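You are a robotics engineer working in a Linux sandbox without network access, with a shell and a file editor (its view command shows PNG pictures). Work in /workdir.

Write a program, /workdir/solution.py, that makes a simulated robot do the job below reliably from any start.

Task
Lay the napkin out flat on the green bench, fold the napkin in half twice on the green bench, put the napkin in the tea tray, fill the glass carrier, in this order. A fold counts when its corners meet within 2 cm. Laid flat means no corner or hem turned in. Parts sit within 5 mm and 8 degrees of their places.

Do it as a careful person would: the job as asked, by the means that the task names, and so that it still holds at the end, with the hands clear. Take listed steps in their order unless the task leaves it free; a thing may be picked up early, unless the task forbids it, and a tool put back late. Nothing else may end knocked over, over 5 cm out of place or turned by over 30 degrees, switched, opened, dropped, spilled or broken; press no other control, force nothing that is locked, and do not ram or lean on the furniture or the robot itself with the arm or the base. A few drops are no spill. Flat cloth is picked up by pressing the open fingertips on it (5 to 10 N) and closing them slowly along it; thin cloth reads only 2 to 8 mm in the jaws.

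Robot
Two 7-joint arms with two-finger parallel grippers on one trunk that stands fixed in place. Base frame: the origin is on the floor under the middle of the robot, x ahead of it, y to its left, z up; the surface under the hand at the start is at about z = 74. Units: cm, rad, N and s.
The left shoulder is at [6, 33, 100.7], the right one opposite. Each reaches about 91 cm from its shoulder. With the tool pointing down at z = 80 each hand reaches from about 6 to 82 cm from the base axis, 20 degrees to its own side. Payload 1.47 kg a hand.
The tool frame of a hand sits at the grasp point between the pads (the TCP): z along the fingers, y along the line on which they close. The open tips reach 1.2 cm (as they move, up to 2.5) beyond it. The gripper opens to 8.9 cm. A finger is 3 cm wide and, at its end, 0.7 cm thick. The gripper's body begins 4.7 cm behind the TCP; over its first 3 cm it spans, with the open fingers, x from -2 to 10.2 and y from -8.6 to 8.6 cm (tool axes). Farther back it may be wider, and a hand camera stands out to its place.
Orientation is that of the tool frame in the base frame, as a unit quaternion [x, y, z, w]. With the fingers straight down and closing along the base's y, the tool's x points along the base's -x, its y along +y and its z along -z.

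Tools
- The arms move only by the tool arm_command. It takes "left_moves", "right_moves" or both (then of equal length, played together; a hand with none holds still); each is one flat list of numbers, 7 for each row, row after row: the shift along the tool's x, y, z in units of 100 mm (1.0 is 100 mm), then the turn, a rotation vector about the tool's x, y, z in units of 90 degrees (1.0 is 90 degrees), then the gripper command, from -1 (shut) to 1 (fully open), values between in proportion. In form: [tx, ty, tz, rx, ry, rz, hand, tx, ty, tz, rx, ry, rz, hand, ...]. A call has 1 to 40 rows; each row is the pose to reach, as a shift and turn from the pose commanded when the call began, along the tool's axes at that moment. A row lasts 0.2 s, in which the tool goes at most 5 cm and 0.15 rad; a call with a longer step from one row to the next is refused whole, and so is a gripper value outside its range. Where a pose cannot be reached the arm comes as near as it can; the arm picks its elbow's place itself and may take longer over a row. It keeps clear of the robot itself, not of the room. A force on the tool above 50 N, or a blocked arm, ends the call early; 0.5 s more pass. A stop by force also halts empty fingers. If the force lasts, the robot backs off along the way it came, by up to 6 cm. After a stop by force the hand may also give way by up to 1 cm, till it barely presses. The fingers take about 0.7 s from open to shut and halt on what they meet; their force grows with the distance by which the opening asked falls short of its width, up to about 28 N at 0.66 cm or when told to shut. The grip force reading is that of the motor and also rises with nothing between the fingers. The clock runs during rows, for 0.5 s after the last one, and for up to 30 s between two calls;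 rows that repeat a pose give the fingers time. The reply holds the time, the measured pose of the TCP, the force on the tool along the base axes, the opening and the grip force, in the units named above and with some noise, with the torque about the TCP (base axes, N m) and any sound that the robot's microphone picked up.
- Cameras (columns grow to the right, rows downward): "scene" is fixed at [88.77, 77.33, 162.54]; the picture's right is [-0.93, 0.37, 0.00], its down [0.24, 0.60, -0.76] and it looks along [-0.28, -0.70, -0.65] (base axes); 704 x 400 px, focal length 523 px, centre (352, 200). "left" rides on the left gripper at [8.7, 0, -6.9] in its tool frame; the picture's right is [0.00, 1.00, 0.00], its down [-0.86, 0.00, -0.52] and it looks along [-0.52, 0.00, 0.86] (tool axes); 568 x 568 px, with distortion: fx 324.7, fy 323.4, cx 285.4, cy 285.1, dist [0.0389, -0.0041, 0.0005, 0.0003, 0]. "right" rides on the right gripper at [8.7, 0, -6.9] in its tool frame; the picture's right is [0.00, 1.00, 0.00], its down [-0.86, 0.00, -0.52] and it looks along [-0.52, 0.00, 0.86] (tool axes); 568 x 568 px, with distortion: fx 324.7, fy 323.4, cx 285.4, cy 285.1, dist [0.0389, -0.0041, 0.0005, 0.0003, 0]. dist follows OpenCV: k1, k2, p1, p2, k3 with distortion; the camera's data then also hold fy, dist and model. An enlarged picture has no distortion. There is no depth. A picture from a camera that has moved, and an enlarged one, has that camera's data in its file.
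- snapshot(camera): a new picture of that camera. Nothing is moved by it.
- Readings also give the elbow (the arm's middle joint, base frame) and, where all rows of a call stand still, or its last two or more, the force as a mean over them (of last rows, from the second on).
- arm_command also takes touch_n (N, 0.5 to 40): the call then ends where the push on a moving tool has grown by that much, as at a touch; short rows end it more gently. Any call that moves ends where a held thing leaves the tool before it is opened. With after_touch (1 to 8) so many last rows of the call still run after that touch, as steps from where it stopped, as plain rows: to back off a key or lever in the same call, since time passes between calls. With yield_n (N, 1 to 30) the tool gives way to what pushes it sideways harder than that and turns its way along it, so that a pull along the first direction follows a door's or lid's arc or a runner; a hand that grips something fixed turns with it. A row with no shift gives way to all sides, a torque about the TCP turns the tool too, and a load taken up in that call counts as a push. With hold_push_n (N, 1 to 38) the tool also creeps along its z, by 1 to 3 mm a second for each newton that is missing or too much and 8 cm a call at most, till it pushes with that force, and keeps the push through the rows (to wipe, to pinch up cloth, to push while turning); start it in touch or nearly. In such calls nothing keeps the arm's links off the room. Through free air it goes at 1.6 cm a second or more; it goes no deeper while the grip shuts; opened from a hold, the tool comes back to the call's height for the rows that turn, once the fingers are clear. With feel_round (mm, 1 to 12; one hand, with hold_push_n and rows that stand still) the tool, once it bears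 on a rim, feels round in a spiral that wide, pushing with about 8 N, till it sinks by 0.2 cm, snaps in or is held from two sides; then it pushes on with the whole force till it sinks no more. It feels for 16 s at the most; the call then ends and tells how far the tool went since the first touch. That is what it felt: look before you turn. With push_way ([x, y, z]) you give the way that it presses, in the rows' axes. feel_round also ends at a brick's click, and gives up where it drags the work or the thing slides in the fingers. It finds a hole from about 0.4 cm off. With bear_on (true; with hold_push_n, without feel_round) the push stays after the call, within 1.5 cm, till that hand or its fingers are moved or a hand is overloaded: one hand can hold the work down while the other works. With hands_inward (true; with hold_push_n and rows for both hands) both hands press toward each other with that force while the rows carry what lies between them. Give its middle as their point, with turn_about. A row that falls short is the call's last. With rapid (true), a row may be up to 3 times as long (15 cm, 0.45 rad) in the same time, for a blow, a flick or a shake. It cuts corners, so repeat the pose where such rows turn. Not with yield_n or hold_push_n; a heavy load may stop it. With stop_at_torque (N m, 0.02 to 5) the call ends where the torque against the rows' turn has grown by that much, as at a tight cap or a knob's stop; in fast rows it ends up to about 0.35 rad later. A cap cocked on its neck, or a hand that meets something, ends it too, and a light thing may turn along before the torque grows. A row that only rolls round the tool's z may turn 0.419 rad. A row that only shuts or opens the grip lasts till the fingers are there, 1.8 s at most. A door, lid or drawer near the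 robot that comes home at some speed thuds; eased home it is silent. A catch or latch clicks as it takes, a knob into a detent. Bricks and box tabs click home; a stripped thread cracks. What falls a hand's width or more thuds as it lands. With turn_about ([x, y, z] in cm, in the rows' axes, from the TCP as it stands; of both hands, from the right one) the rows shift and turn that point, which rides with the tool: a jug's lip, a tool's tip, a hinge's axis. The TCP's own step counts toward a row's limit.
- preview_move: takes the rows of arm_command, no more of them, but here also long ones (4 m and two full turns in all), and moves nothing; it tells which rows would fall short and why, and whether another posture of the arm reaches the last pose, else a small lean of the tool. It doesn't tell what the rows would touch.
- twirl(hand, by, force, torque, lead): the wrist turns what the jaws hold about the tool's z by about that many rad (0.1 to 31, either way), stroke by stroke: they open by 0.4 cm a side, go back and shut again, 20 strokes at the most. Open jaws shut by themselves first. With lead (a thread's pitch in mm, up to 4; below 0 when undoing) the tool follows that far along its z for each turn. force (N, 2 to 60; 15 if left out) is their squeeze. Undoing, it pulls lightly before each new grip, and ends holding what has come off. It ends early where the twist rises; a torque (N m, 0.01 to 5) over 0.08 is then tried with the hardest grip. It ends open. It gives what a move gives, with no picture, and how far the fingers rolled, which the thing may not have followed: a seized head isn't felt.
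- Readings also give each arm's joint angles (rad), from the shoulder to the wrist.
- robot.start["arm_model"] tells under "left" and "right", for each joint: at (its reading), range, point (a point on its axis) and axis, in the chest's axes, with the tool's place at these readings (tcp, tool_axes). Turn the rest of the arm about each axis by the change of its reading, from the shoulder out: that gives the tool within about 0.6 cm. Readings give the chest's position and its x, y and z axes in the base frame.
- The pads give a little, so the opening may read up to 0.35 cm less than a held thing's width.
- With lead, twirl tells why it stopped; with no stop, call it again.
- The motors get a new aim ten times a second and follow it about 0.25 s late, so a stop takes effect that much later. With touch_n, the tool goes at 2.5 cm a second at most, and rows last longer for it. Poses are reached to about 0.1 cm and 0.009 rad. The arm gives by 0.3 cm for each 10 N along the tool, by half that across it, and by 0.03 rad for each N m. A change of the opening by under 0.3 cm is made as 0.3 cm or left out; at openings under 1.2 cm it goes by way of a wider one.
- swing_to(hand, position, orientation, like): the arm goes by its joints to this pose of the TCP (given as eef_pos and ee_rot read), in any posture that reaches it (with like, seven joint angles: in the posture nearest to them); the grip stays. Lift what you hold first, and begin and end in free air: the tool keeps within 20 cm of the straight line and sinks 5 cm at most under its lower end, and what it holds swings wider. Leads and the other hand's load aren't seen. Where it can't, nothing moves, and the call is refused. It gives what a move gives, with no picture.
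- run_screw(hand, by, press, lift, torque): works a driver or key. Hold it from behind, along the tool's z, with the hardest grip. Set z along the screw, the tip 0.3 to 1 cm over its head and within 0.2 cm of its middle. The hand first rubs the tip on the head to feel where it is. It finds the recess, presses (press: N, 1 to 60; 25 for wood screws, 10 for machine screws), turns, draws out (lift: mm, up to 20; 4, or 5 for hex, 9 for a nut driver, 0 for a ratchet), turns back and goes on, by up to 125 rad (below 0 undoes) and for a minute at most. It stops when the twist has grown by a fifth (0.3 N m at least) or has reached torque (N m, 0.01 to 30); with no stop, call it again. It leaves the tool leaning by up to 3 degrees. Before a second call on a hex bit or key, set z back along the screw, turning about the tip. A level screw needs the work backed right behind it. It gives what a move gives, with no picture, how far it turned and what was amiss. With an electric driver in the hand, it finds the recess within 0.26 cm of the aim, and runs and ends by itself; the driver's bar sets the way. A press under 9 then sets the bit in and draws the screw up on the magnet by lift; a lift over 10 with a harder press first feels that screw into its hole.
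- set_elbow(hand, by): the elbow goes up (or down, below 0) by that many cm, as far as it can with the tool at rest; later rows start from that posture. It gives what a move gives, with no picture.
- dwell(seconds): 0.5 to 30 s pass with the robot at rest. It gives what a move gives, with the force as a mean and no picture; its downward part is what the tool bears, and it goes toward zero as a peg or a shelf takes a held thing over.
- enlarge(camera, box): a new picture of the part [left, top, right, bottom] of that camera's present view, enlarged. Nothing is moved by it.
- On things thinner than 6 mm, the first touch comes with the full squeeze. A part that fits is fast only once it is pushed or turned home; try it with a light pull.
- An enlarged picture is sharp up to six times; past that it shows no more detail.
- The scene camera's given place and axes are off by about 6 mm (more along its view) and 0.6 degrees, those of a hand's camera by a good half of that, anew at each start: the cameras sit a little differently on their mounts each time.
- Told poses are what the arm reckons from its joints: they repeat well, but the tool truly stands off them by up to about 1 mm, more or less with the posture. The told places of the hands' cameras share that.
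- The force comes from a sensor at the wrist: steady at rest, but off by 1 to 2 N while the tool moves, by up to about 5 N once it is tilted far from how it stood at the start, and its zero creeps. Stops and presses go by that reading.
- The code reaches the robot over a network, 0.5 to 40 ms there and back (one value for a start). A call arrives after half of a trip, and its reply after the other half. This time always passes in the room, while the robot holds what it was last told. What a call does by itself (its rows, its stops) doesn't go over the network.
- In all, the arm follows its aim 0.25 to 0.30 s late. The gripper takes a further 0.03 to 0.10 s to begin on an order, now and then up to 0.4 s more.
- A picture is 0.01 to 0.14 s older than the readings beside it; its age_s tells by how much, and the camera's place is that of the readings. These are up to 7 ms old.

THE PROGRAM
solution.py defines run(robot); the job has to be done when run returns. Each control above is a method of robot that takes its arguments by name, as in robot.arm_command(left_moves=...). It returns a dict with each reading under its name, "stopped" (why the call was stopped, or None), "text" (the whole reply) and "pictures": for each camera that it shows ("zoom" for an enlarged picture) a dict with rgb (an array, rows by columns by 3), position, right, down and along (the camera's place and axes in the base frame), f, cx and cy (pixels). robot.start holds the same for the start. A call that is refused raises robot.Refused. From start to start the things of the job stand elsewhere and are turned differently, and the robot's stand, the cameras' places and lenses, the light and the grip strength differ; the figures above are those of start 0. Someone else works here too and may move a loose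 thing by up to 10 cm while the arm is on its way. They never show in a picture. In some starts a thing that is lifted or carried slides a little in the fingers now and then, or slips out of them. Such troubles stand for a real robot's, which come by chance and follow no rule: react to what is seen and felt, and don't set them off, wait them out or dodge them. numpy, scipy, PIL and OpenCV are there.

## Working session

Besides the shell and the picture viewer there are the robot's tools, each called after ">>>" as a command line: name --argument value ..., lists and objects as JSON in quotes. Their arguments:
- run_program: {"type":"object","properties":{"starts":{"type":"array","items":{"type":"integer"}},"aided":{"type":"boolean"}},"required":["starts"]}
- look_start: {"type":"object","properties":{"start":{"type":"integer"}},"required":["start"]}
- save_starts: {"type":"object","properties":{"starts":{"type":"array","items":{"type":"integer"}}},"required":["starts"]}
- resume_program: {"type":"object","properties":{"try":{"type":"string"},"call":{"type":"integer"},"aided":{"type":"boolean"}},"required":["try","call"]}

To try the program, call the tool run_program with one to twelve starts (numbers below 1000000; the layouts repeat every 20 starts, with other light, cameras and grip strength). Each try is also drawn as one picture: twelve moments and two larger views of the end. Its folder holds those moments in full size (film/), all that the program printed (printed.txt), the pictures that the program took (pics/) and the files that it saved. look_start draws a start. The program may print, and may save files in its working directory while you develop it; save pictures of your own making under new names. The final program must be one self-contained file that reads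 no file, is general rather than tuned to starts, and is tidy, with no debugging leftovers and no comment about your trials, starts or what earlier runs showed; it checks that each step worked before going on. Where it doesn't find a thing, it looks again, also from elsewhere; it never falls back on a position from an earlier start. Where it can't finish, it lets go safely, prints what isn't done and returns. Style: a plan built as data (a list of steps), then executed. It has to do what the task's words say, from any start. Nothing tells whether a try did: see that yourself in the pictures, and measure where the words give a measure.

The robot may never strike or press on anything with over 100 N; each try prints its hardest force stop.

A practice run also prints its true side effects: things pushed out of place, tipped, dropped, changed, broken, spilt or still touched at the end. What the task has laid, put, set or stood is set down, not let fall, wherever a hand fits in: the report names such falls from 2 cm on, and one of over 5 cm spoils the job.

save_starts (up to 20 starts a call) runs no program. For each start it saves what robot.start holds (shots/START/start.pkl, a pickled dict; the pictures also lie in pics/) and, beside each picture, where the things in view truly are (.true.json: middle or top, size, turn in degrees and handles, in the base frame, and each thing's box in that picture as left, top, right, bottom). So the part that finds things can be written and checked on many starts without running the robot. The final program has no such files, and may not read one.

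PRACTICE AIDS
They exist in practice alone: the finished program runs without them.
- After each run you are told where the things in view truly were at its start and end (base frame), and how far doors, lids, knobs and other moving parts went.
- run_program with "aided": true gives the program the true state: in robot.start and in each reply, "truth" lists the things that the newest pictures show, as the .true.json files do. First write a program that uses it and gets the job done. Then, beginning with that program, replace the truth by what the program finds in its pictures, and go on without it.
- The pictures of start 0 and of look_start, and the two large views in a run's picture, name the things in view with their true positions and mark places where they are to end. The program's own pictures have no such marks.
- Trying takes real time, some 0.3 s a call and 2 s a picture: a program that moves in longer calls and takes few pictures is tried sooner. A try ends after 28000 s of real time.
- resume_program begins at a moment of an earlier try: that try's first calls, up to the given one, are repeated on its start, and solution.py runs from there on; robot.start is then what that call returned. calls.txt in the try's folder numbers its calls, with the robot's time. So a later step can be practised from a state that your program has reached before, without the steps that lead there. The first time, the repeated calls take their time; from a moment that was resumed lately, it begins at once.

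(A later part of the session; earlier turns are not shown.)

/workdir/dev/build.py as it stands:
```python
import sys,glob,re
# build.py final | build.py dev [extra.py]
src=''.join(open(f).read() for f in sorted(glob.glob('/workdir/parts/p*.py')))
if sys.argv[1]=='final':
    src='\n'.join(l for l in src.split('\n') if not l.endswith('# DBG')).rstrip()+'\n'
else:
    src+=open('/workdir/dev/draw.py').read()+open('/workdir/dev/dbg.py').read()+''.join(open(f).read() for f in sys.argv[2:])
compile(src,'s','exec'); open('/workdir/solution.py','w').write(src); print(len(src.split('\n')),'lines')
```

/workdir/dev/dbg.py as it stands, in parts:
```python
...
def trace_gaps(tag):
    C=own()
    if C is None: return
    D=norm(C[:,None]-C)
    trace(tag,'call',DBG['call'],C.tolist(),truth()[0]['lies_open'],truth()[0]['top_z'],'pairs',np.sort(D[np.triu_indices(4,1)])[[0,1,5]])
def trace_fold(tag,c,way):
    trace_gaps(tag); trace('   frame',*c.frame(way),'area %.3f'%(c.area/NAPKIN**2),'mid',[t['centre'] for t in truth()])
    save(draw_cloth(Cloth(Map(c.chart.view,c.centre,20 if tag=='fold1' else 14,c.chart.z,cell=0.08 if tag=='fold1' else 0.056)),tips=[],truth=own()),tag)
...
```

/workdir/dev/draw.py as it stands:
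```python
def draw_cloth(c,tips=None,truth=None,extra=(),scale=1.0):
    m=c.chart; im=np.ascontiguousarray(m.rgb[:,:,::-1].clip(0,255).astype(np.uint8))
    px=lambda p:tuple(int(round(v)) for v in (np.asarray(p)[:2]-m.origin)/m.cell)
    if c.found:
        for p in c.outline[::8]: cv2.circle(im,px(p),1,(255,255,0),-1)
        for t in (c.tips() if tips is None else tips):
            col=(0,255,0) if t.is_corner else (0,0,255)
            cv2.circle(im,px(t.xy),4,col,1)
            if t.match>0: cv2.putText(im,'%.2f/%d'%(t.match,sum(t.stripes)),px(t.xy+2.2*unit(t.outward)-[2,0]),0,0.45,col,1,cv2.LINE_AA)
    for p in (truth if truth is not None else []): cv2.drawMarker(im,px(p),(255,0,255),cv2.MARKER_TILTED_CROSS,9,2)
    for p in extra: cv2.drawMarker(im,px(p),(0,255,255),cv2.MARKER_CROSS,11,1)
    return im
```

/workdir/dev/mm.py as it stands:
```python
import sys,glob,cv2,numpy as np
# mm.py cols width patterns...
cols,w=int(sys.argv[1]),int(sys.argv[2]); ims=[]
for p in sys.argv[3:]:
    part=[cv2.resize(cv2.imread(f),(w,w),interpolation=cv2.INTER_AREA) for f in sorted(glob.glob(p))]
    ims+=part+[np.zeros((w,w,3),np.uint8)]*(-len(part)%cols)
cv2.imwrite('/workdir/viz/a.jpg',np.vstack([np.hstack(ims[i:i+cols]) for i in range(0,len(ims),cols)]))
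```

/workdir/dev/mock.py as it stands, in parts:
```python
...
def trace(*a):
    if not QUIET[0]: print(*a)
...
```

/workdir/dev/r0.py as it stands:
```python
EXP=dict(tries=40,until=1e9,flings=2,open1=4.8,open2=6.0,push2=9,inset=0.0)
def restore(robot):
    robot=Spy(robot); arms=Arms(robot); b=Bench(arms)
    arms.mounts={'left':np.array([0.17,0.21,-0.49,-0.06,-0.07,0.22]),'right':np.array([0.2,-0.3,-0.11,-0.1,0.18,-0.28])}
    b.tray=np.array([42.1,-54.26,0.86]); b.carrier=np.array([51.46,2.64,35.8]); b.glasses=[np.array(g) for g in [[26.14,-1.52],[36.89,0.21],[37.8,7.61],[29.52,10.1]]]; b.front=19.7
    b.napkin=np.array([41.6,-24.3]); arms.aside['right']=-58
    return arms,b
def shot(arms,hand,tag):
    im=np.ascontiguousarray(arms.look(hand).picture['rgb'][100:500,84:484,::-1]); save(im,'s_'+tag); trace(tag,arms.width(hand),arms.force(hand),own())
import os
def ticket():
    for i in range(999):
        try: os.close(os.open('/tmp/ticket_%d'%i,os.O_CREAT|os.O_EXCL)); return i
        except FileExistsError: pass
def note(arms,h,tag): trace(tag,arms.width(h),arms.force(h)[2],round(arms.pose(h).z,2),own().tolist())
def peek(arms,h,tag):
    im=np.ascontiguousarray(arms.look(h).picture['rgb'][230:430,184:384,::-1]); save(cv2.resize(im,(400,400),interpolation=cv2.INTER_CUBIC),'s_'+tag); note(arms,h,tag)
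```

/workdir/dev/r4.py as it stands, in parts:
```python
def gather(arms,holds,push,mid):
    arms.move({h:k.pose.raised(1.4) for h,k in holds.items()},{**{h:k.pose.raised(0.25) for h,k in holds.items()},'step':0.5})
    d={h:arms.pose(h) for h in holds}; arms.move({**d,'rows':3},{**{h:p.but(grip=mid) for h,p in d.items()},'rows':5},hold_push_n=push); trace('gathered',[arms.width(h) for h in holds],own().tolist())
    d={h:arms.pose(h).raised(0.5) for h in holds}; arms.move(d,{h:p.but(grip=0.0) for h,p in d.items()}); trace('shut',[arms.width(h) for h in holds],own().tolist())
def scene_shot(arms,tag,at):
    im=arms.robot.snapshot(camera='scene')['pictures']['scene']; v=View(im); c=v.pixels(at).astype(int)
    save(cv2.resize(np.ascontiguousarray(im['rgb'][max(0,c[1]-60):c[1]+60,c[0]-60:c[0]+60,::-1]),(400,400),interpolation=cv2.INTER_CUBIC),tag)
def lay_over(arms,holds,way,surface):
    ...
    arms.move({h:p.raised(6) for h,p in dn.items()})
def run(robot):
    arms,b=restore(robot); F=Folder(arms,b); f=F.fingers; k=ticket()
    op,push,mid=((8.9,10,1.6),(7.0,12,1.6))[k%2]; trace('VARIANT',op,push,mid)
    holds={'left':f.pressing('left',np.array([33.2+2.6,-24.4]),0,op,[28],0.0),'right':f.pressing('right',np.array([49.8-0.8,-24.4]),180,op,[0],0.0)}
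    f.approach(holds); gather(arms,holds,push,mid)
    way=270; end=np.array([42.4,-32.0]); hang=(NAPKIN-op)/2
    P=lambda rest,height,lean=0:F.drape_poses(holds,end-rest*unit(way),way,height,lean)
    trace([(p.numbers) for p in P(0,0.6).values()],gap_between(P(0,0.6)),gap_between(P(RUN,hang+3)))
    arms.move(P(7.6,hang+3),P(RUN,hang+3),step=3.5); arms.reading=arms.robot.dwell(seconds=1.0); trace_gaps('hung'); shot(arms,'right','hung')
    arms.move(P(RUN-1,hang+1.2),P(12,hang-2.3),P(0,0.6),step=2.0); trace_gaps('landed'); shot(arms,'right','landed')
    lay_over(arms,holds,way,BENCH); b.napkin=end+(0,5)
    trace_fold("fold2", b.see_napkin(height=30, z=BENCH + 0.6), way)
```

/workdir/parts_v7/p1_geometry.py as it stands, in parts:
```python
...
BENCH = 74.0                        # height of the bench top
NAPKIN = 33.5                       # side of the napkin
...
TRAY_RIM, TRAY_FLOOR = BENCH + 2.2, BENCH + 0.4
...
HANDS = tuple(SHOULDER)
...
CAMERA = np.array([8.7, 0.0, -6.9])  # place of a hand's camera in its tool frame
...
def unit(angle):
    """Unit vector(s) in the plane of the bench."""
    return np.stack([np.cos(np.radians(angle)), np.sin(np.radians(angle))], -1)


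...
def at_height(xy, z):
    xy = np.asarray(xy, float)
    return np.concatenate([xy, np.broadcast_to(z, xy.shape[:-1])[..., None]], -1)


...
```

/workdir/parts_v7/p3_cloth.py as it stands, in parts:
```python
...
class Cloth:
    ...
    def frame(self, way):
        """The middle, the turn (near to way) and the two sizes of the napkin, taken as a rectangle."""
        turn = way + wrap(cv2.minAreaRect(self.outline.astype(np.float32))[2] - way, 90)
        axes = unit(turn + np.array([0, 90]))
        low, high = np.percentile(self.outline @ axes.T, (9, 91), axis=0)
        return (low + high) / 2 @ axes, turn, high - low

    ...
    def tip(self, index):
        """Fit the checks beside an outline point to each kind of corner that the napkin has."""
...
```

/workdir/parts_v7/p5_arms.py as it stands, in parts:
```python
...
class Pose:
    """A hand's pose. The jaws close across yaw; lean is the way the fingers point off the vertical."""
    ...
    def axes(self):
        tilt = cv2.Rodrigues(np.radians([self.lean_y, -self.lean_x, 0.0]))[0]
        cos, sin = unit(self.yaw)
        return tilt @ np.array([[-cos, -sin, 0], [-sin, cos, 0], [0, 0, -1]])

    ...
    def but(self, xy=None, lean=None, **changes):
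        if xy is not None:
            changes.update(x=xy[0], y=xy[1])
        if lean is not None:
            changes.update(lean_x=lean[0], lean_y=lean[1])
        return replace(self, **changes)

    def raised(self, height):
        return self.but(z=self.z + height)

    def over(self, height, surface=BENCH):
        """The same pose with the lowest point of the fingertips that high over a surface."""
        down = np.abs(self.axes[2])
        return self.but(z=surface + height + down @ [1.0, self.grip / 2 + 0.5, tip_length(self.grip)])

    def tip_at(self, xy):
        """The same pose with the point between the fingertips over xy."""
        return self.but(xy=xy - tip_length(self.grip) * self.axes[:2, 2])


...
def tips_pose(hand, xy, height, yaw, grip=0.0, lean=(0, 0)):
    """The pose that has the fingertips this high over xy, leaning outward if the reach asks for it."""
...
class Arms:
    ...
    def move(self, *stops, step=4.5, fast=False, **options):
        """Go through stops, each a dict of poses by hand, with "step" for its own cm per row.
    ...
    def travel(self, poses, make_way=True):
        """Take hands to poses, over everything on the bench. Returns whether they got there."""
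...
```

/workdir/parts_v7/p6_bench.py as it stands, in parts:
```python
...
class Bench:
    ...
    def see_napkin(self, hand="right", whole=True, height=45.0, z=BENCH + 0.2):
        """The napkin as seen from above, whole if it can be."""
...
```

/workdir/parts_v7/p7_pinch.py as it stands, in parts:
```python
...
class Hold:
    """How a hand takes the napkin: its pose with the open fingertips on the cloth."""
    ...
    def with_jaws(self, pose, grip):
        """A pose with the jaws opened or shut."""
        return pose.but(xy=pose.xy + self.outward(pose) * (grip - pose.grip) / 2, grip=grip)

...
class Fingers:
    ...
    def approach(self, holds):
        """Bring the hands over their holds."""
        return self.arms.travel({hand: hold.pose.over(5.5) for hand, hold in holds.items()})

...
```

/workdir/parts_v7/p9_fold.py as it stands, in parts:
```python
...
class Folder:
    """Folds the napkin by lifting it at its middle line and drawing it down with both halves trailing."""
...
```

```bash
cd /workdir; for d in runs/03[7-8]*; do echo $d; grep -v "^ \[\|seen" $d/log.txt | cut -c1-200; done; python3 dev/mm.py 3 400 'runs/037*/d0[124]*.jpg' 'runs/038*/d0[124]*.jpg'
```

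```text
runs/037_start69
174 VARIANT 8.9 10 1.6
196 gathered [1.56, 1.41] [[50.4, -37.1, 74.9], [50.7, -36.0, 74.6], [49.7, -11.8, 74.1], [49.7, -11.8, 74.1]]
202 shut [0.36, 0.39] [[49.0, -37.4, 74.9], [49.3, -36.4, 74.6], [49.3, -11.9, 74.1], [49.2, -11.8, 74.1]]
202 [[34.75, -32., 77.32, 0., 28., 0., 0.], [48.85, -32., 77.15, 180., 0., 0., 0.]] 4.53 6.03
205 hung call 6 [[47.5, -9.8, 75.4], [48.2, -9.7, 76.7], [48.8, -8.3, 76.8], [49.3, -8.7, 76.4]] 0.07 92.9 pairs [0.75 1.48 2.43]
205 hung 0.39 [-1. 0.1 0.2] [[47.5 -9.9 75.4]
210 landed call 8 [[47.1, -18.7, 74.1], [48.0, -20.6, 74.1], [48.6, -19.6, 74.1], [48.5, -19.3, 74.1]] 0.22 79.0 pairs [0.32 1.17 2.1]
210 landed 0.45 [-0.3 -0.1 1.5] [[47.1 -18.7 74.1]
213 pressed [[0.5, 0.7, 7.2], [0.3, 0., 0.1]] [[47.8, -18.7, 74.1], [48.5, -20.6, 74.1], [49.1, -19.7, 74.1], [49.0, -19.4, 74.1]]
221 fold2 call 16 [[47.8, -18.7, 74.1], [48.5, -20.6, 74.1], [49.1, -19.7, 74.1], [49.0, -19.4, 74.1]] 0.28 75.9 pairs [0.32 1.08 2.02]
221 frame [40.66 -27.71] 270.42 [17.21 17.31] area 0.26 mid [[40.8, -27.7, 74.3]]
runs/038_start69
174 VARIANT 7.0 12 1.6
182 gathered [1.41, 1.59] [[49.9, -38.8, 74.9], [50.2, -37.7, 74.6], [49.2, -10.5, 74.1], [49.1, -10.5, 74.1]]
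188 shut [0.63, 0.27] [[51.1, -37.3, 75.1], [51.3, -35.9, 74.6], [49.2, -10.8, 74.1], [49.0, -10.6, 74.1]]
188 [[34.75, -32., 77.32, 0., 28., 0., 0.], [48.85, -32., 77.15, 180., 0., 0., 0.]] 4.53 5.88
191 hung call 6 [[48.4, -10.4, 75.6], [49.8, -9.8, 77.8], [49.3, -8.9, 76.2], [49.3, -9.5, 75.8]] 0.06 92.8 pairs [0.72 1.29 2.68]
191 hung 0.27 [-0.2 0.1 0.2] [[48.4 -10.4 75.6]
196 landed call 8 [[49.4, -18.8, 74.1], [50.6, -22.4, 74.1], [49.6, -18.6, 74.2], [49.8, -18.3, 74.1]] 0.23 77.8 pairs [0.3 0.37 4.18]
196 landed 0.27 [-1.4 0.5 3.] [[49.4 -18.9 74.1]
199 pressed [[0.8, 0.5, 3.6], [0.1, 0.2, 2.]] [[49.6, -18.7, 74.1], [50.8, -22.4, 74.1], [48.8, -19.4, 74.4], [49.2, -19.0, 74.2]]
206 fold2 call 16 [[49.6, -18.7, 74.1], [50.8, -22.4, 74.1], [48.8, -19.4, 74.4], [49.2, -19.0, 74.2]] 0.26 76.0 pairs [0.51 0.6 3.89]
206 frame [41.24 -27.54] 271.11 [17.09 17.26] area 0.25 mid [[41.5, -27.5, 74.4]]
```

View /workdir/viz/a.jpg

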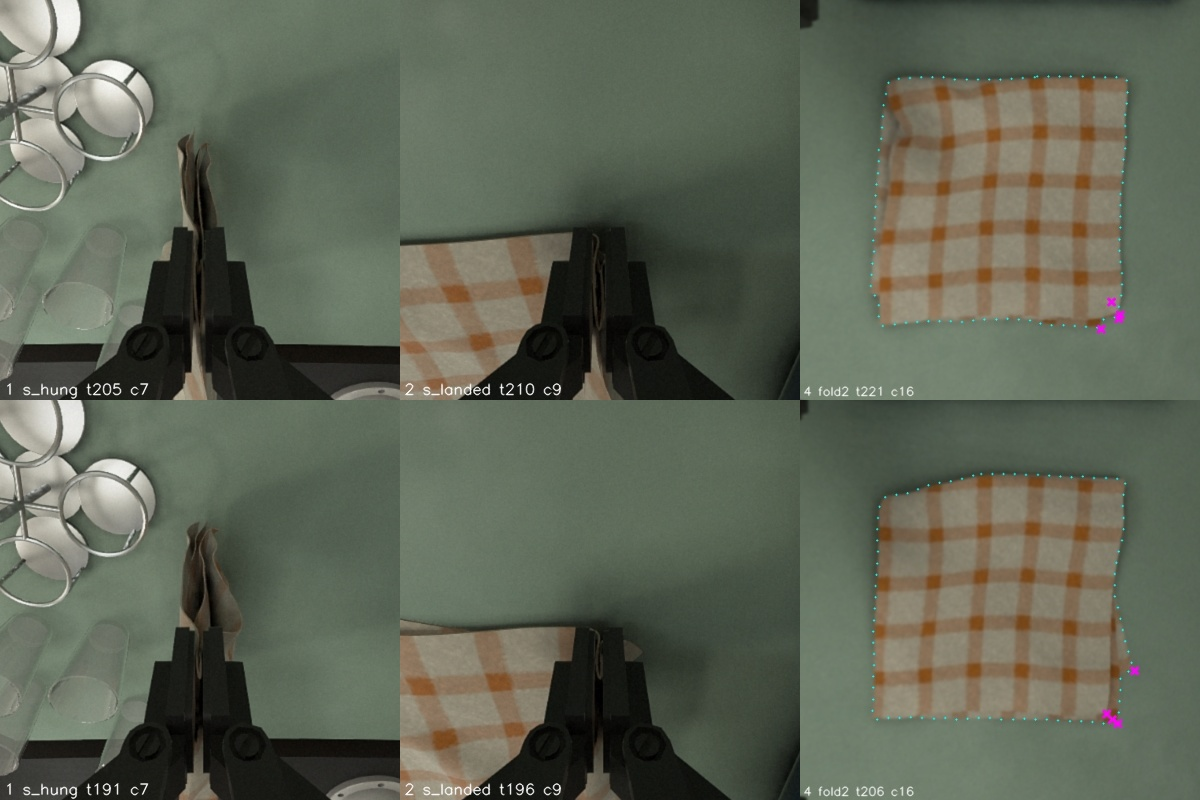

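```bash
cd /workdir && tail -3 runs/037_start69/calls.txt | cut -c1-150; python3 - <<'EOF'
s=open('dev/r4.py').read(); open('dev/r4lib.py','w').write(s[:s.index('def run(')])
EOF
cat > dev/r5.py <<'EOF'
def run(robot):
    arms,b=restore(robot); F=Folder(arms,b); f=F.fingers; k=ticket(); h='right'
    op,inside,push,lean=((5.0,3.6,8,0),(5.0,3.6,8,25),(3.4,2.2,8,0))[k%3]; trace('VARIANT',op,inside,push,lean)
    way=270; u=unit(way); edge=np.array([40.66,-36.3])
    pose=Pose(0,0,0,180,*(-lean*u),op).over(0).tip_at(edge+(op/2-inside)*u); holds={h:Hold(pose)}
    f.approach(holds); gather(arms,holds,push,1.8); peek(arms,h,'shut')
    tray=b.tray
    at=lambda xy,height,l=0.0:{h:tips_pose(h,xy,height,180,0.0,-l*u)}
    p=arms.pose(h).tip[:2]
    arms.move(at(p+2*u,4.5,lean),at(tray[:2]-12*u,4.5,20),at(tray[:2]+1*u,4.2,20),step=2.0); trace_gaps('mid'); shot(arms,h,'mid')
    arms.move(at(tray[:2]+(8.6-inside)*u,1.1,25),step=2.0); trace_gaps('landed')
    holds={h:Hold(pose.but(grip=2*inside))}
    lay_over(arms,holds,way,TRAY_FLOOR); b.napkin=tray[:2]
    trace_fold("tray", b.see_napkin(height=30, z=BENCH + 1.0), way)
EOF
rm -f /tmp/ticket_*; python3 dev/build.py dev dev/r0.py dev/r4lib.py dev/r5.py
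```

```text
111 219.5 s arm_command
112 220.6 s arm_command
113 220.6 s snapshot
1794 lines
```

>>> resume_program --try "037_start69" --call 113 --aided true

```text
start 69: the program ran to its end; ended at 240 s after 13 calls; force stops 0; side effects: none; picture: runs/039_start69/film.png
truly, at the start (base frame, cm): napkin middle [42.0, -25.0, 76.1], its own corners [[43.4, -23.5, 74.1], [32.5, -30.2, 74.6], [36.4, -22.5, 75.2], [43.2, -27.6, 78.9]], 17% lying open; green bench top [59.8, -24.8, 74.0], turned -90.0 degrees; tea tray top [42.1, -54.4, 74.4], turned -89.0 degrees; glass carrier middle [51.4, 2.5, 80.7], turned -54.0 degrees; chai glass middle [25.8, -1.6, 78.0], turned -100.0 degrees; chai glass middle [29.4, 10.1, 78.0], turned -112.0 degrees; chai glass middle [36.7, 0.2, 78.0], turned -89.0 degrees; chai glass middle [37.6, 7.6, 78.0], turned -95.0 degrees; tea tray middle [42.1, -54.4, 75.1], turned -89.0 degrees
truly, at the end (base frame, cm): napkin middle [42.1, -53.4, 74.8], its own corners [[48.6, -43.4, 74.5], [49.2, -44.7, 74.5], [50.4, -46.2, 74.5], [50.3, -45.6, 74.5]], 27% lying open; green bench top [59.8, -24.8, 74.0], turned -90.0 degrees; tea tray top [42.1, -54.5, 74.4], turned -89.0 degrees; glass carrier middle [51.4, 2.5, 80.7], turned -54.0 degrees; chai glass middle [29.4, 10.1, 78.0], turned -112.0 degrees; chai glass middle [36.7, 0.2, 78.0], turned -89.0 degrees; chai glass middle [37.6, 7.6, 78.0], turned -95.0 degrees; tea tray middle [42.1, -54.5, 75.1], turned -89.0 degrees
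```

>>> resume_program --try "037_start69" --call 113 --aided true

```text
start 69: the program ran to its end; ended at 246 s after 14 calls; force stops 0; side effects: none; picture: runs/040_start69/film.png
truly, at the start (base frame, cm): napkin middle [42.0, -25.0, 76.1], its own corners [[43.4, -23.5, 74.1], [32.5, -30.2, 74.6], [36.4, -22.5, 75.2], [43.2, -27.6, 78.9]], 17% lying open; green bench top [59.8, -24.8, 74.0], turned -90.0 degrees; tea tray top [42.1, -54.4, 74.4], turned -89.0 degrees; glass carrier middle [51.4, 2.5, 80.7], turned -54.0 degrees; chai glass middle [25.8, -1.6, 78.0], turned -100.0 degrees; chai glass middle [29.4, 10.1, 78.0], turned -112.0 degrees; chai glass middle [36.7, 0.2, 78.0], turned -89.0 degrees; chai glass middle [37.6, 7.6, 78.0], turned -95.0 degrees; tea tray middle [42.1, -54.4, 75.1], turned -89.0 degrees
truly, at the end (base frame, cm): napkin middle [42.0, -51.7, 74.8], its own corners [[48.5, -42.2, 75.7], [49.1, -43.2, 74.5], [51.5, -46.1, 74.5], [49.5, -42.6, 74.9]], 29% lying open; green bench top [59.8, -24.8, 74.0], turned -90.0 degrees; tea tray top [42.1, -54.4, 74.4], turned -89.0 degrees; glass carrier middle [51.4, 2.5, 80.7], turned -54.0 degrees; chai glass middle [29.4, 10.1, 78.0], turned -112.0 degrees; chai glass middle [36.7, 0.2, 78.0], turned -89.0 degrees; chai glass middle [37.6, 7.6, 78.0], turned -95.0 degrees; tea tray middle [42.1, -54.4, 75.1], turned -89.0 degrees
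```

```bash
cd /workdir; for d in runs/039* runs/040*; do echo $d; grep -v "^ \[\|seen" $d/log.txt | cut -c1-200; done; python3 dev/mm.py 3 400 'runs/039*/d0[124]*.jpg' 'runs/040*/d0[124]*.jpg'
```

```text
runs/039_start69
221 VARIANT 5.0 3.6 8 0
227 gathered [1.65] [[47.7, -20.0, 74.1], [48.5, -21.9, 74.1], [49.2, -21.7, 74.1], [49.2, -21.6, 74.1]]
229 shut [0.27] [[47.8, -20.0, 74.1], [48.5, -21.9, 74.1], [49.2, -21.9, 74.2], [49.2, -21.7, 74.1]]
229 shut 0.27 4.6 77.09 [[47.8, -20.0, 74.1], [48.5, -21.9, 74.1], [49.2, -21.9, 74.2], [49.2, -21.7, 74.1]]
232 mid call 6 [[49.6, -42.1, 76.0], [50.0, -42.8, 74.5], [51.0, -44.3, 74.5], [51.0, -43.6, 74.5]] 0.23 80.7 pairs [0.7 1.28 3.01]
232 mid 0.24 [0.2 0.1 0.3] [[49.6 -42.1 76.]
233 landed call 8 [[48.6, -43.5, 74.5], [49.2, -44.8, 74.5], [50.4, -46.3, 74.5], [50.3, -45.7, 74.5]] 0.25 77.8 pairs [0.61 1.42 3.33]
237 pressed [[0.4, 1.6, 2.3]] [[48.6, -43.3, 74.5], [49.2, -44.7, 74.5], [50.4, -46.2, 74.5], [50.3, -45.5, 74.5]]
240 tray call 13 [[48.6, -43.4, 74.5], [49.2, -44.7, 74.5], [50.4, -46.2, 74.5], [50.3, -45.6, 74.5]] 0.27 76.7 pairs [0.61 1.42 3.33]
240 frame [41.99 -53.11] 276.17 [17.28 16.98] area 0.25 mid [[42.1, -53.4, 74.8]]
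runs/040_start69
221 VARIANT 5.0 3.6 8 25
231 gathered [1.41] [[47.9, -18.8, 74.1], [48.5, -20.7, 74.1], [49.0, -20.5, 74.2], [49.1, -19.6, 74.1]]
233 shut [0.81] [[47.9, -18.8, 74.1], [48.5, -20.7, 74.1], [49.1, -20.6, 74.1], [49.1, -19.7, 74.1]]
233 shut 0.81 0.3 76.98 [[47.9, -18.8, 74.1], [48.5, -20.7, 74.1], [49.1, -20.6, 74.1], [49.1, -19.7, 74.1]]
236 mid call 6 [[48.6, -40.6, 77.1], [49.4, -42.0, 76.3], [51.7, -44.0, 74.5], [49.8, -41.5, 77.2]] 0.25 80.1 pairs [1.1 1.5 5.28]
236 mid 0.81 [-0.1 0.2 0.9] [[48.6 -40.6 77.2]
237 landed call 8 [[48.5, -42.1, 75.7], [49.1, -43.2, 74.5], [51.5, -46.1, 74.5], [49.5, -42.6, 74.9]] 0.28 77.0 pairs [0.82 1.37 5.14]
240 pressed [[-0.2, 1.4, 1.8]] [[48.5, -42.2, 75.7], [49.1, -43.2, 74.5], [51.5, -46.1, 74.5], [49.5, -42.6, 74.9]]
246 tray call 14 [[48.5, -42.2, 75.7], [49.1, -43.2, 74.5], [51.5, -46.1, 74.5], [49.5, -42.6, 74.9]] 0.29 76.5 pairs [0.82 1.34 5.06]
246 frame [42.16 -51.73] 275.15 [18.27 17.82] area 0.28 mid [[42.0, -51.7, 74.8]]
```

View /workdir/viz/a.jpg

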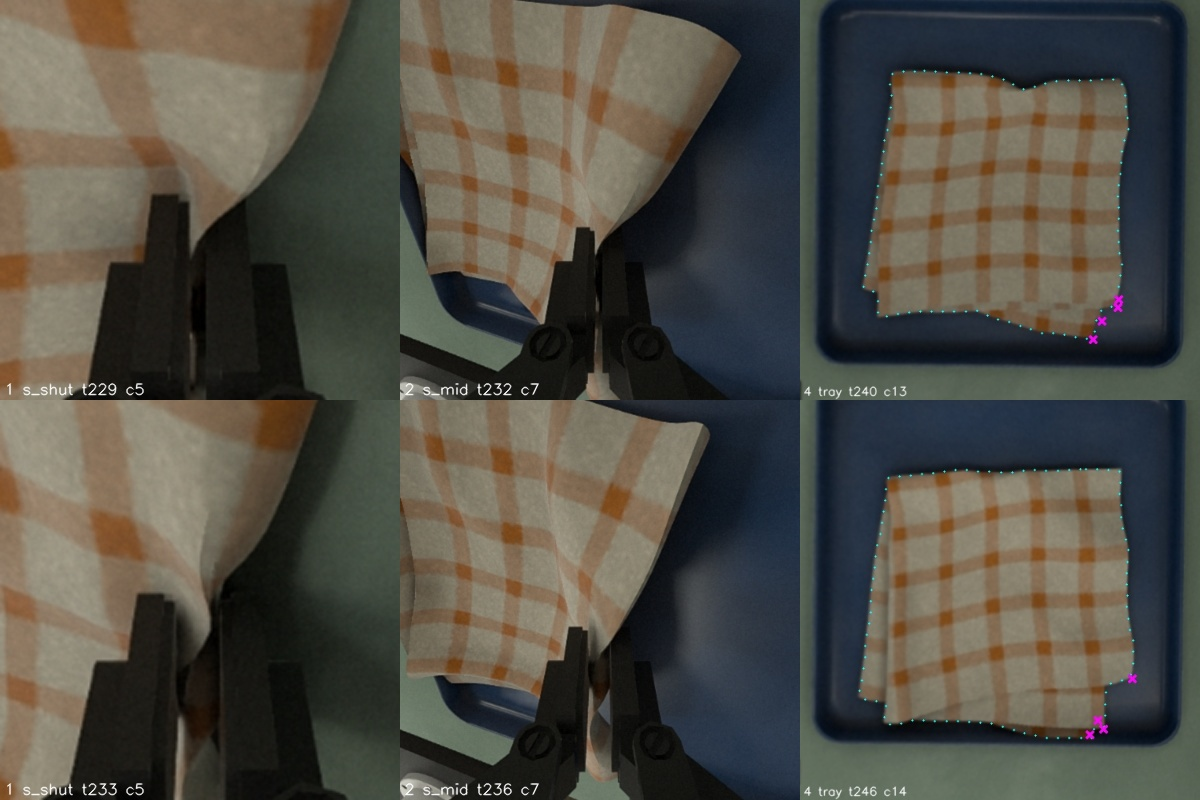

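```bash
cd /workdir && cat > dev/r5.py <<'EOF'
def run(robot):
    arms,b=restore(robot); F=Folder(arms,b); f=F.fingers; k=ticket(); h='right'
    op,inside,push,lean=((5.6,4.2,5,5),(4.6,3.2,7,8))[k%2]; trace('VARIANT',op,inside,push,lean)
    way=270; u=unit(way); edge=np.array([40.66,-36.3])
    pose=Pose(0,0,0,180,*(-lean*u),op).over(0).tip_at(edge+(op/2-inside)*u); hold=Hold(pose,way=way); holds={h:hold}
    f.approach(holds)
    arms.move({h:pose.raised(1.4)},{h:pose.raised(0.25),'step':0.5})
    d=arms.pose(h); arms.move({h:d,'rows':3},{h:hold.with_jaws(d,op-2.2),'rows':3},hold_push_n=push); peek(arms,h,'part')
    d=arms.pose(h); arms.move({h:hold.with_jaws(d,1.6),'rows':3},hold_push_n=push); peek(arms,h,'gathered')
    d=arms.pose(h).raised(0.3); arms.move({h:d},{h:hold.with_jaws(d,0.0),'rows':2}); peek(arms,h,'shut')
    tray=b.tray
    at=lambda xy,height,l=0.0:{h:tips_pose(h,xy,height,180,0.0,-l*u)}
    p=arms.pose(h).tip[:2]
    arms.move(at(p+3*u,3.0,lean),at(tray[:2]-14*u,3.2,20),at(tray[:2]+1*u,3.0,20),step=2.0); trace_gaps('mid')
    arms.move(at(tray[:2]+(8.6-inside)*u,1.1,25),step=2.0); trace_gaps('landed')
    holds={h:Hold(pose.but(grip=2*inside))}
    lay_over(arms,holds,way,TRAY_FLOOR); b.napkin=tray[:2]
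    trace_fold("tray", b.see_napkin(height=30, z=BENCH + 1.0), way)
EOF
rm -f /tmp/ticket_*; python3 dev/build.py dev dev/r0.py dev/r4lib.py dev/r5.py
```

```text
1798 lines
```

>>> resume_program --try "037_start69" --call 113 --aided true

```text
start 69: the program ran to its end; ended at 239 s after 15 calls; force stops 0; side effects: none; picture: runs/041_start69/film.png
truly, at the start (base frame, cm): napkin middle [42.0, -25.0, 76.1], its own corners [[43.4, -23.5, 74.1], [32.5, -30.2, 74.6], [36.4, -22.5, 75.2], [43.2, -27.6, 78.9]], 17% lying open; green bench top [59.8, -24.8, 74.0], turned -90.0 degrees; tea tray top [42.1, -54.4, 74.4], turned -89.0 degrees; glass carrier middle [51.4, 2.5, 80.7], turned -54.0 degrees; chai glass middle [25.8, -1.6, 78.0], turned -100.0 degrees; chai glass middle [29.4, 10.1, 78.0], turned -112.0 degrees; chai glass middle [36.7, 0.2, 78.0], turned -89.0 degrees; chai glass middle [37.6, 7.6, 78.0], turned -95.0 degrees; tea tray middle [42.1, -54.4, 75.1], turned -89.0 degrees
truly, at the end (base frame, cm): napkin middle [42.2, -53.4, 74.7], its own corners [[48.8, -43.2, 74.5], [49.4, -44.2, 74.5], [50.7, -46.7, 74.6], [50.7, -46.7, 74.5]], 28% lying open; green bench top [59.8, -24.8, 74.0], turned -90.0 degrees; tea tray top [42.1, -54.4, 74.4], turned -89.0 degrees; glass carrier middle [51.4, 2.5, 80.7], turned -54.0 degrees; chai glass middle [29.4, 10.1, 78.0], turned -112.0 degrees; chai glass middle [36.7, 0.2, 78.0], turned -89.0 degrees; chai glass middle [37.6, 7.6, 78.0], turned -95.0 degrees; tea tray middle [42.1, -54.4, 75.1], turned -89.0 degrees
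```

>>> resume_program --try "037_start69" --call 113 --aided true

```text
start 69: the program ran to its end; ended at 239 s after 15 calls; force stops 0; side effects: none; picture: runs/042_start69/film.png
truly, at the start (base frame, cm): napkin middle [42.0, -25.0, 76.1], its own corners [[43.4, -23.5, 74.1], [32.5, -30.2, 74.6], [36.4, -22.5, 75.2], [43.2, -27.6, 78.9]], 17% lying open; green bench top [59.8, -24.8, 74.0], turned -90.0 degrees; tea tray top [42.1, -54.4, 74.4], turned -89.0 degrees; glass carrier middle [51.4, 2.5, 80.7], turned -54.0 degrees; chai glass middle [25.8, -1.6, 78.0], turned -100.0 degrees; chai glass middle [29.4, 10.1, 78.0], turned -112.0 degrees; chai glass middle [36.7, 0.2, 78.0], turned -89.0 degrees; chai glass middle [37.6, 7.6, 78.0], turned -95.0 degrees; tea tray middle [42.1, -54.4, 75.1], turned -89.0 degrees
truly, at the end (base frame, cm): napkin middle [42.1, -53.2, 74.7], its own corners [[48.5, -43.2, 74.5], [49.1, -44.2, 74.5], [50.2, -45.9, 74.5], [49.9, -44.8, 74.5]], 27% lying open; green bench top [59.8, -24.8, 74.0], turned -90.0 degrees; tea tray top [42.1, -54.5, 74.4], turned -89.0 degrees; glass carrier middle [51.4, 2.5, 80.7], turned -54.0 degrees; chai glass middle [29.4, 10.1, 78.0], turned -112.0 degrees; chai glass middle [36.7, 0.2, 78.0], turned -89.0 degrees; chai glass middle [37.6, 7.6, 78.0], turned -95.0 degrees; tea tray middle [42.1, -54.5, 75.1], turned -89.0 degrees
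```

```bash
cd /workdir; for d in runs/041* runs/042*; do echo $d; grep -v "^ \[\|seen" $d/log.txt | cut -c1-200; done; python3 dev/mm.py 4 330 'runs/041*/d0[1235]*.jpg' 'runs/042*/d0[1235]*.jpg'
```

```text
runs/041_start69
221 VARIANT 5.6 4.2 5 5
225 part 3.39 4.1 76.67 [[48.0, -19.0, 74.1], [48.7, -21.0, 74.1], [49.2, -20.2, 74.1], [49.2, -19.9, 74.1]]
227 gathered 1.53 5.5 76.63 [[47.6, -18.5, 74.1], [48.3, -20.4, 74.1], [48.8, -19.8, 74.2], [48.8, -19.5, 74.1]]
228 shut 0.36 3.4 76.91 [[47.9, -17.7, 74.1], [48.7, -19.6, 74.1], [49.5, -20.1, 74.1], [49.4, -19.9, 74.1]]
231 mid call 9 [[49.2, -41.7, 76.8], [49.6, -42.1, 75.6], [50.9, -44.2, 74.6], [50.8, -44.2, 74.5]] 0.24 79.4 pairs [0.14 1.33 3.75]
232 landed call 10 [[48.8, -43.2, 74.5], [49.4, -44.2, 74.5], [50.7, -46.7, 74.6], [50.7, -46.7, 74.5]] 0.26 77.7 pairs [0.1 1.17 3.98]
236 pressed [[0.1, 0., 0.3]] [[48.8, -43.2, 74.5], [49.4, -44.2, 74.5], [50.7, -46.7, 74.6], [50.7, -46.7, 74.5]]
239 tray call 15 [[48.8, -43.2, 74.5], [49.4, -44.2, 74.5], [50.7, -46.7, 74.6], [50.7, -46.7, 74.5]] 0.28 76.7 pairs [0.1 1.17 3.98]
239 frame [42.24 -53.2] 276.50 [17.53 16.96] area 0.25 mid [[42.2, -53.4, 74.7]]
runs/042_start69
221 VARIANT 4.6 3.2 7 8
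225 part 2.19 3.2 76.73 [[47.9, -18.6, 74.1], [48.6, -20.5, 74.1], [49.2, -20.2, 74.2], [49.2, -20.0, 74.1]]
227 gathered 1.53 6.7 76.66 [[48.0, -18.5, 74.1], [48.7, -20.4, 74.1], [49.4, -20.1, 74.2], [49.3, -19.9, 74.1]]
228 shut 0.6 4.1 76.98 [[48.3, -18.0, 74.1], [49.0, -19.9, 74.1], [49.6, -19.6, 74.2], [49.6, -19.4, 74.1]]
231 mid call 9 [[49.1, -41.6, 77.6], [49.6, -42.0, 76.5], [50.7, -42.7, 75.4], [50.3, -42.1, 76.1]] 0.24 79.0 pairs [0.81 1. 2.93]
233 landed call 10 [[48.5, -43.1, 74.5], [49.1, -44.1, 74.5], [50.3, -45.8, 74.5], [49.9, -44.7, 74.5]] 0.26 77.4 pairs [1. 1.17 3.24]
236 pressed [[0.2, 1.8, 2.1]] [[48.5, -43.2, 74.5], [49.1, -44.2, 74.5], [50.2, -45.9, 74.5], [49.9, -44.8, 74.5]]
239 tray call 15 [[48.5, -43.2, 74.5], [49.1, -44.2, 74.5], [50.2, -45.9, 74.5], [49.9, -44.8, 74.5]] 0.27 76.1 pairs [1. 1.14 3.19]
239 frame [42.03 -53.15] 277.49 [17.28 17.03] area 0.26 mid [[42.1, -53.2, 74.7]]
```

View /workdir/viz/a.jpg

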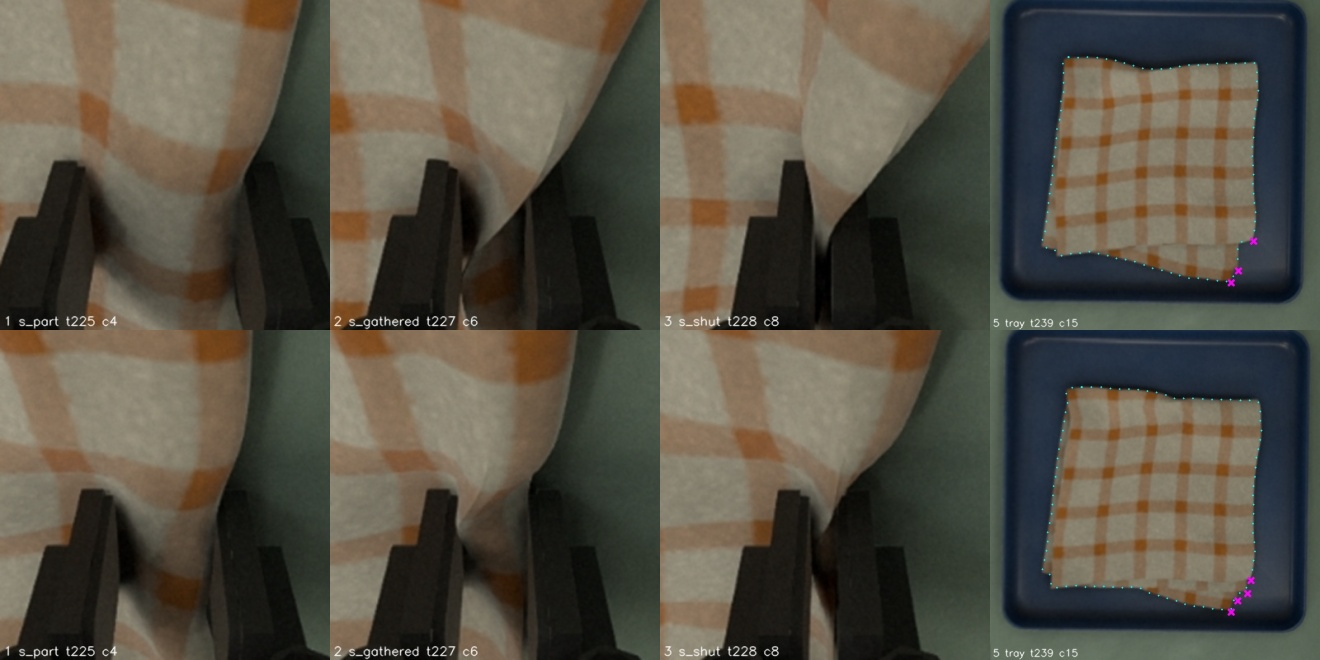

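```bash
cd /workdir && cat > dev/r5.py <<'EOF'
def run(robot):
    arms,b=restore(robot); F=Folder(arms,b); f=F.fingers; k=ticket(); h='right'
    op,inside,push,lean,off=((5.0,3.6,8,4,4.0),(5.0,3.6,8,4,7.0))[k%2]; trace('VARIANT',op,inside,push,lean,off)
    way=270; u=unit(way); edge=np.array([40.66+off,-36.3])
    pose=Pose(0,0,0,180,*(-lean*u),op).over(0).tip_at(edge+(op/2-inside)*u); hold=Hold(pose); holds={h:hold}
    f.approach(holds); gather(arms,holds,push,1.8); peek(arms,h,'shut')
    tray=b.tray[:2]+(off,0)
    at=lambda xy,height,l=0.0:{h:tips_pose(h,xy,height,180,0.0,-l*u)}
    p=arms.pose(h).tip[:2]
    arms.move(at(p+3*u,3.0,lean),at(tray[:2]-14*u,3.2,20),at(tray[:2]+1*u,3.0,20),step=2.0); trace_gaps('mid')
    arms.move(at(tray[:2]+(9.6-inside)*u,1.1,25),step=2.0); trace_gaps('landed')
    holds={h:Hold(pose.but(grip=2*inside))}
    lay_over(arms,holds,way,TRAY_FLOOR); b.napkin=b.tray[:2]
    trace_fold("tray", b.see_napkin(height=30, z=BENCH + 1.0), way)
EOF
rm -f /tmp/ticket_*; python3 dev/build.py dev dev/r0.py dev/r4lib.py dev/r5.py
```

```text
1794 lines
```

>>> resume_program --try "037_start69" --call 113 --aided true

```text
start 69: the program ran to its end; ended at 240 s after 12 calls; force stops 0; side effects: none; picture: runs/043_start69/film.png
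truly, at the start (base frame, cm): napkin middle [42.0, -25.0, 76.1], its own corners [[43.4, -23.5, 74.1], [32.5, -30.2, 74.6], [36.4, -22.5, 75.2], [43.2, -27.6, 78.9]], 17% lying open; green bench top [59.8, -24.8, 74.0], turned -90.0 degrees; tea tray top [42.1, -54.4, 74.4], turned -89.0 degrees; glass carrier middle [51.4, 2.5, 80.7], turned -54.0 degrees; chai glass middle [25.8, -1.6, 78.0], turned -100.0 degrees; chai glass middle [29.4, 10.1, 78.0], turned -112.0 degrees; chai glass middle [36.7, 0.2, 78.0], turned -89.0 degrees; chai glass middle [37.6, 7.6, 78.0], turned -95.0 degrees; tea tray middle [42.1, -54.4, 75.1], turned -89.0 degrees
truly, at the end (base frame, cm): napkin middle [42.6, -52.8, 74.8], its own corners [[49.4, -43.2, 74.5], [50.0, -44.9, 74.5], [52.3, -47.1, 74.5], [50.5, -44.1, 74.5]], 28% lying open; green bench top [59.8, -24.8, 74.0], turned -90.0 degrees; tea tray top [42.1, -54.3, 74.4], turned -89.0 degrees; glass carrier middle [51.4, 2.5, 80.7], turned -54.0 degrees; chai glass middle [29.4, 10.1, 78.0], turned -112.0 degrees; chai glass middle [36.7, 0.2, 78.0], turned -89.0 degrees; chai glass middle [37.6, 7.6, 78.0], turned -95.0 degrees; tea tray middle [42.1, -54.3, 75.1], turned -89.0 degrees
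```

>>> resume_program --try "037_start69" --call 113 --aided true

```text
start 69: the program ran to its end; ended at 240 s after 12 calls; force stops 0; side effects: none; picture: runs/044_start69/film.png
truly, at the start (base frame, cm): napkin middle [42.0, -25.0, 76.1], its own corners [[43.4, -23.5, 74.1], [32.5, -30.2, 74.6], [36.4, -22.5, 75.2], [43.2, -27.6, 78.9]], 17% lying open; green bench top [59.8, -24.8, 74.0], turned -90.0 degrees; tea tray top [42.1, -54.4, 74.4], turned -89.0 degrees; glass carrier middle [51.4, 2.5, 80.7], turned -54.0 degrees; chai glass middle [25.8, -1.6, 78.0], turned -100.0 degrees; chai glass middle [29.4, 10.1, 78.0], turned -112.0 degrees; chai glass middle [36.7, 0.2, 78.0], turned -89.0 degrees; chai glass middle [37.6, 7.6, 78.0], turned -95.0 degrees; tea tray middle [42.1, -54.4, 75.1], turned -89.0 degrees
truly, at the end (base frame, cm): napkin middle [44.2, -51.2, 74.8], its own corners [[53.0, -43.4, 74.5], [53.1, -45.3, 74.5], [54.7, -48.9, 76.9], [53.8, -44.4, 74.5]], 30% lying open; green bench top [59.8, -24.8, 74.0], turned -90.0 degrees; tea tray top [42.1, -54.3, 74.4], turned -89.0 degrees; glass carrier middle [51.4, 2.5, 80.7], turned -54.0 degrees; chai glass middle [29.4, 10.1, 78.0], turned -112.0 degrees; chai glass middle [36.7, 0.2, 78.0], turned -89.0 degrees; chai glass middle [37.6, 7.6, 78.0], turned -95.0 degrees; tea tray middle [42.1, -54.3, 75.1], turned -89.0 degrees
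```

```bash
cd /workdir; for d in runs/043* runs/044*; do echo $d; grep -v "^ \[\|seen" $d/log.txt | cut -c1-200; done; python3 dev/mm.py 4 330 'runs/04[34]*/d0[13]*.jpg'
```

```text
runs/043_start69
221 VARIANT 5.0 3.6 8 4 4.0
227 gathered [1.65] [[48.4, -20.2, 74.1], [49.0, -22.1, 74.1], [49.6, -21.4, 74.1], [49.5, -21.1, 74.1]]
229 shut [0.21] [[48.7, -20.2, 74.1], [49.2, -22.1, 74.1], [50.0, -21.7, 74.1], [49.8, -21.1, 74.1]]
229 shut 0.21 0.8 76.81 [[48.7, -20.2, 74.1], [49.2, -22.1, 74.1], [50.0, -21.7, 74.1], [49.8, -21.1, 74.1]]
232 mid call 6 [[49.8, -40.8, 77.1], [50.5, -42.2, 76.1], [52.6, -43.8, 74.6], [51.0, -41.6, 76.8]] 0.25 79.0 pairs [1.05 1.47 4.81]
233 landed call 7 [[49.4, -43.3, 74.5], [50.0, -45.0, 74.5], [52.3, -47.2, 74.5], [50.5, -44.2, 74.5]] 0.28 77.4 pairs [0.94 1.42 4.86]
237 pressed [[-0.9, -2.8, 7.4]] [[49.4, -43.3, 74.5], [50.0, -45.0, 74.5], [52.3, -47.2, 74.5], [50.5, -44.2, 74.5]]
240 tray call 12 [[49.4, -43.2, 74.5], [50.0, -44.9, 74.5], [52.3, -47.1, 74.5], [50.5, -44.1, 74.5]] 0.28 76.7 pairs [0.94 1.42 4.86]
240 frame [42.68 -52.75] 270.0 [17.72 17.7] area 0.27 mid [[42.6, -52.8, 74.8]]
runs/044_start69
221 VARIANT 5.0 3.6 8 4 7.0
227 gathered [1.71] [[48.9, -20.1, 74.1], [49.4, -22.1, 74.1], [50.1, -21.2, 74.1], [50.0, -20.9, 74.1]]
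229 shut [0.21] [[49.0, -20.5, 74.1], [49.5, -22.4, 74.1], [50.3, -21.8, 74.1], [50.1, -21.3, 74.1]]
229 shut 0.21 0.5 76.89 [[49.0, -20.5, 74.1], [49.5, -22.4, 74.1], [50.3, -21.8, 74.1], [50.1, -21.3, 74.1]]
232 mid call 6 [[52.9, -39.9, 75.2], [53.1, -41.4, 76.3], [55.4, -45.4, 76.7], [53.9, -40.6, 76.2]] 0.27 78.5 pairs [1.14 1.58 6.22]
233 landed call 7 [[53.0, -43.5, 74.5], [53.1, -45.4, 74.5], [54.8, -49.1, 76.9], [53.9, -44.5, 74.5]] 0.29 78.1 pairs [1.2 1.35 6.35]
237 pressed [[-1.5, -2.4, 6.4]] [[53.0, -43.5, 74.5], [53.1, -45.4, 74.5], [54.7, -49.0, 76.9], [53.9, -44.4, 74.5]]
240 tray call 12 [[53.0, -43.4, 74.5], [53.1, -45.3, 74.5], [54.7, -48.9, 76.9], [53.8, -44.4, 74.5]] 0.3 78.0 pairs [1.14 1.28 6.24]
240 frame [44.43 -51.22] 256.20 [18.28 18.58] area 0.28 mid [[44.2, -51.2, 74.8]]
```

View /workdir/viz/a.jpg

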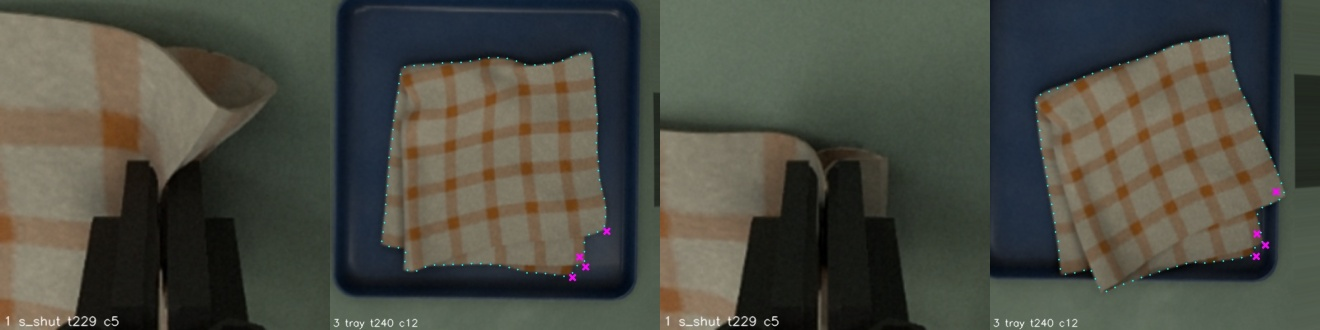

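```bash
cd /workdir && cat > dev/r6.py <<'EOF'
def side_shot(arms,at,tag):
    h='right'; p=Pose(0,0,0,180,-38,0); eye=np.array([at[0]+22,at[1],BENCH+12]); p=Pose(*(eye-p.axes@CAMERA),180,-38,0)
    scene_shot(arms,tag,at_height(at,BENCH))
def run(robot):
    arms,b=restore(robot); F=Folder(arms,b); f=F.fingers; k=ticket(); h='right'
    arms.grip={'left':0.0,'right':0.0}; way=270; u=unit(way)
    over,lean,off,high=((3.0,30,0.5,1),(0,0,0.5,1))[k%2]; trace('VARIANT',over,lean,off,high)
    P={g:arms.pose(g) for g in HANDS}; base=np.mean([p.tip[:2] for p in P.values()],0); base[0]=40.7+off
    op={g:p.but(grip=3.0).over(0.35).tip_at(p.tip[:2]) for g,p in P.items()}
    stops=[{**op,'rows':3}]
    if over:
        stops+=[{**{g:p.but(xy=p.xy+0.5*u,z=p.z+2.2) for g,p in op.items()},'step':1.0},{**{g:p.but(xy=p.xy+(1.5+over)*u,z=p.z+2.0) for g,p in op.items()},'step':1.0}]
    arms.move(*stops,{g:p.raised(6) for g,p in stops[-1].items() if g in HANDS})
    b.napkin=base+(0,5); c=b.see_napkin(height=30, z=BENCH + 0.6); trace_fold("fold2",c,way); scene_shot(arms,'scene',at_height(b.napkin,BENCH))
    m,turn,size=c.frame(way); trace('front',m+size[0]/2*u,'base',base)
    g=5.0
    pose=Pose(0,0,0,180,*(-lean*u),g).over(0.25 if lean else 0.7).tip_at(base+(0.9 if lean else 0.3)*u); hold=Hold(pose); holds={h:hold}
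    arms.travel({h:pose.but(xy=pose.xy+(4*u if lean else 0)).over(6)}); arms.move({h:pose.but(xy=pose.xy+(3*u if lean else 0))},{h:pose},step=1.5); peek(arms,h,'round')
    arms.move({h:pose.but(grip=0.0,z=pose.z),'rows':5}); peek(arms,h,'shut')
    p=arms.pose(h).tip[:2]; bite=3.8; hang=NAPKIN/2-bite; end=b.tray[:2]+(9.2-bite)*u+(off,0)
    at=lambda rest,height,l=0.0:{h:tips_pose(h,end-rest*u,height,180,0.0,-l*u)}
    arms.move({h:tips_pose(h,p,6,180,0.0,-lean*u)},at(26,hang+2,10),step=2.5); trace_gaps('hung'); shot(arms,h,'hung')
    arms.move(at(20,hang+1.5,10),at(11,hang-2.3,15),at(0,1.1,25),step=2.0); trace_gaps('landed')
    lay_over(arms,{h:Hold(pose.but(grip=2*bite))},way,TRAY_FLOOR); b.napkin=b.tray[:2]
    trace_fold("tray", b.see_napkin(height=30, z=BENCH + 1.0), way)
EOF
rm -f /tmp/ticket_*; python3 dev/build.py dev dev/r0.py dev/r4lib.py dev/r6.py; sed -n 102,108p runs/037_start69/calls.txt
```

```text
1805 lines
102 205.2 s arm_command
103 206.7 s dwell
104 206.7 s snapshot
105 210.3 s arm_command
106 210.3 s snapshot
107 213.4 s arm_command
108 215.1 s arm_command
```

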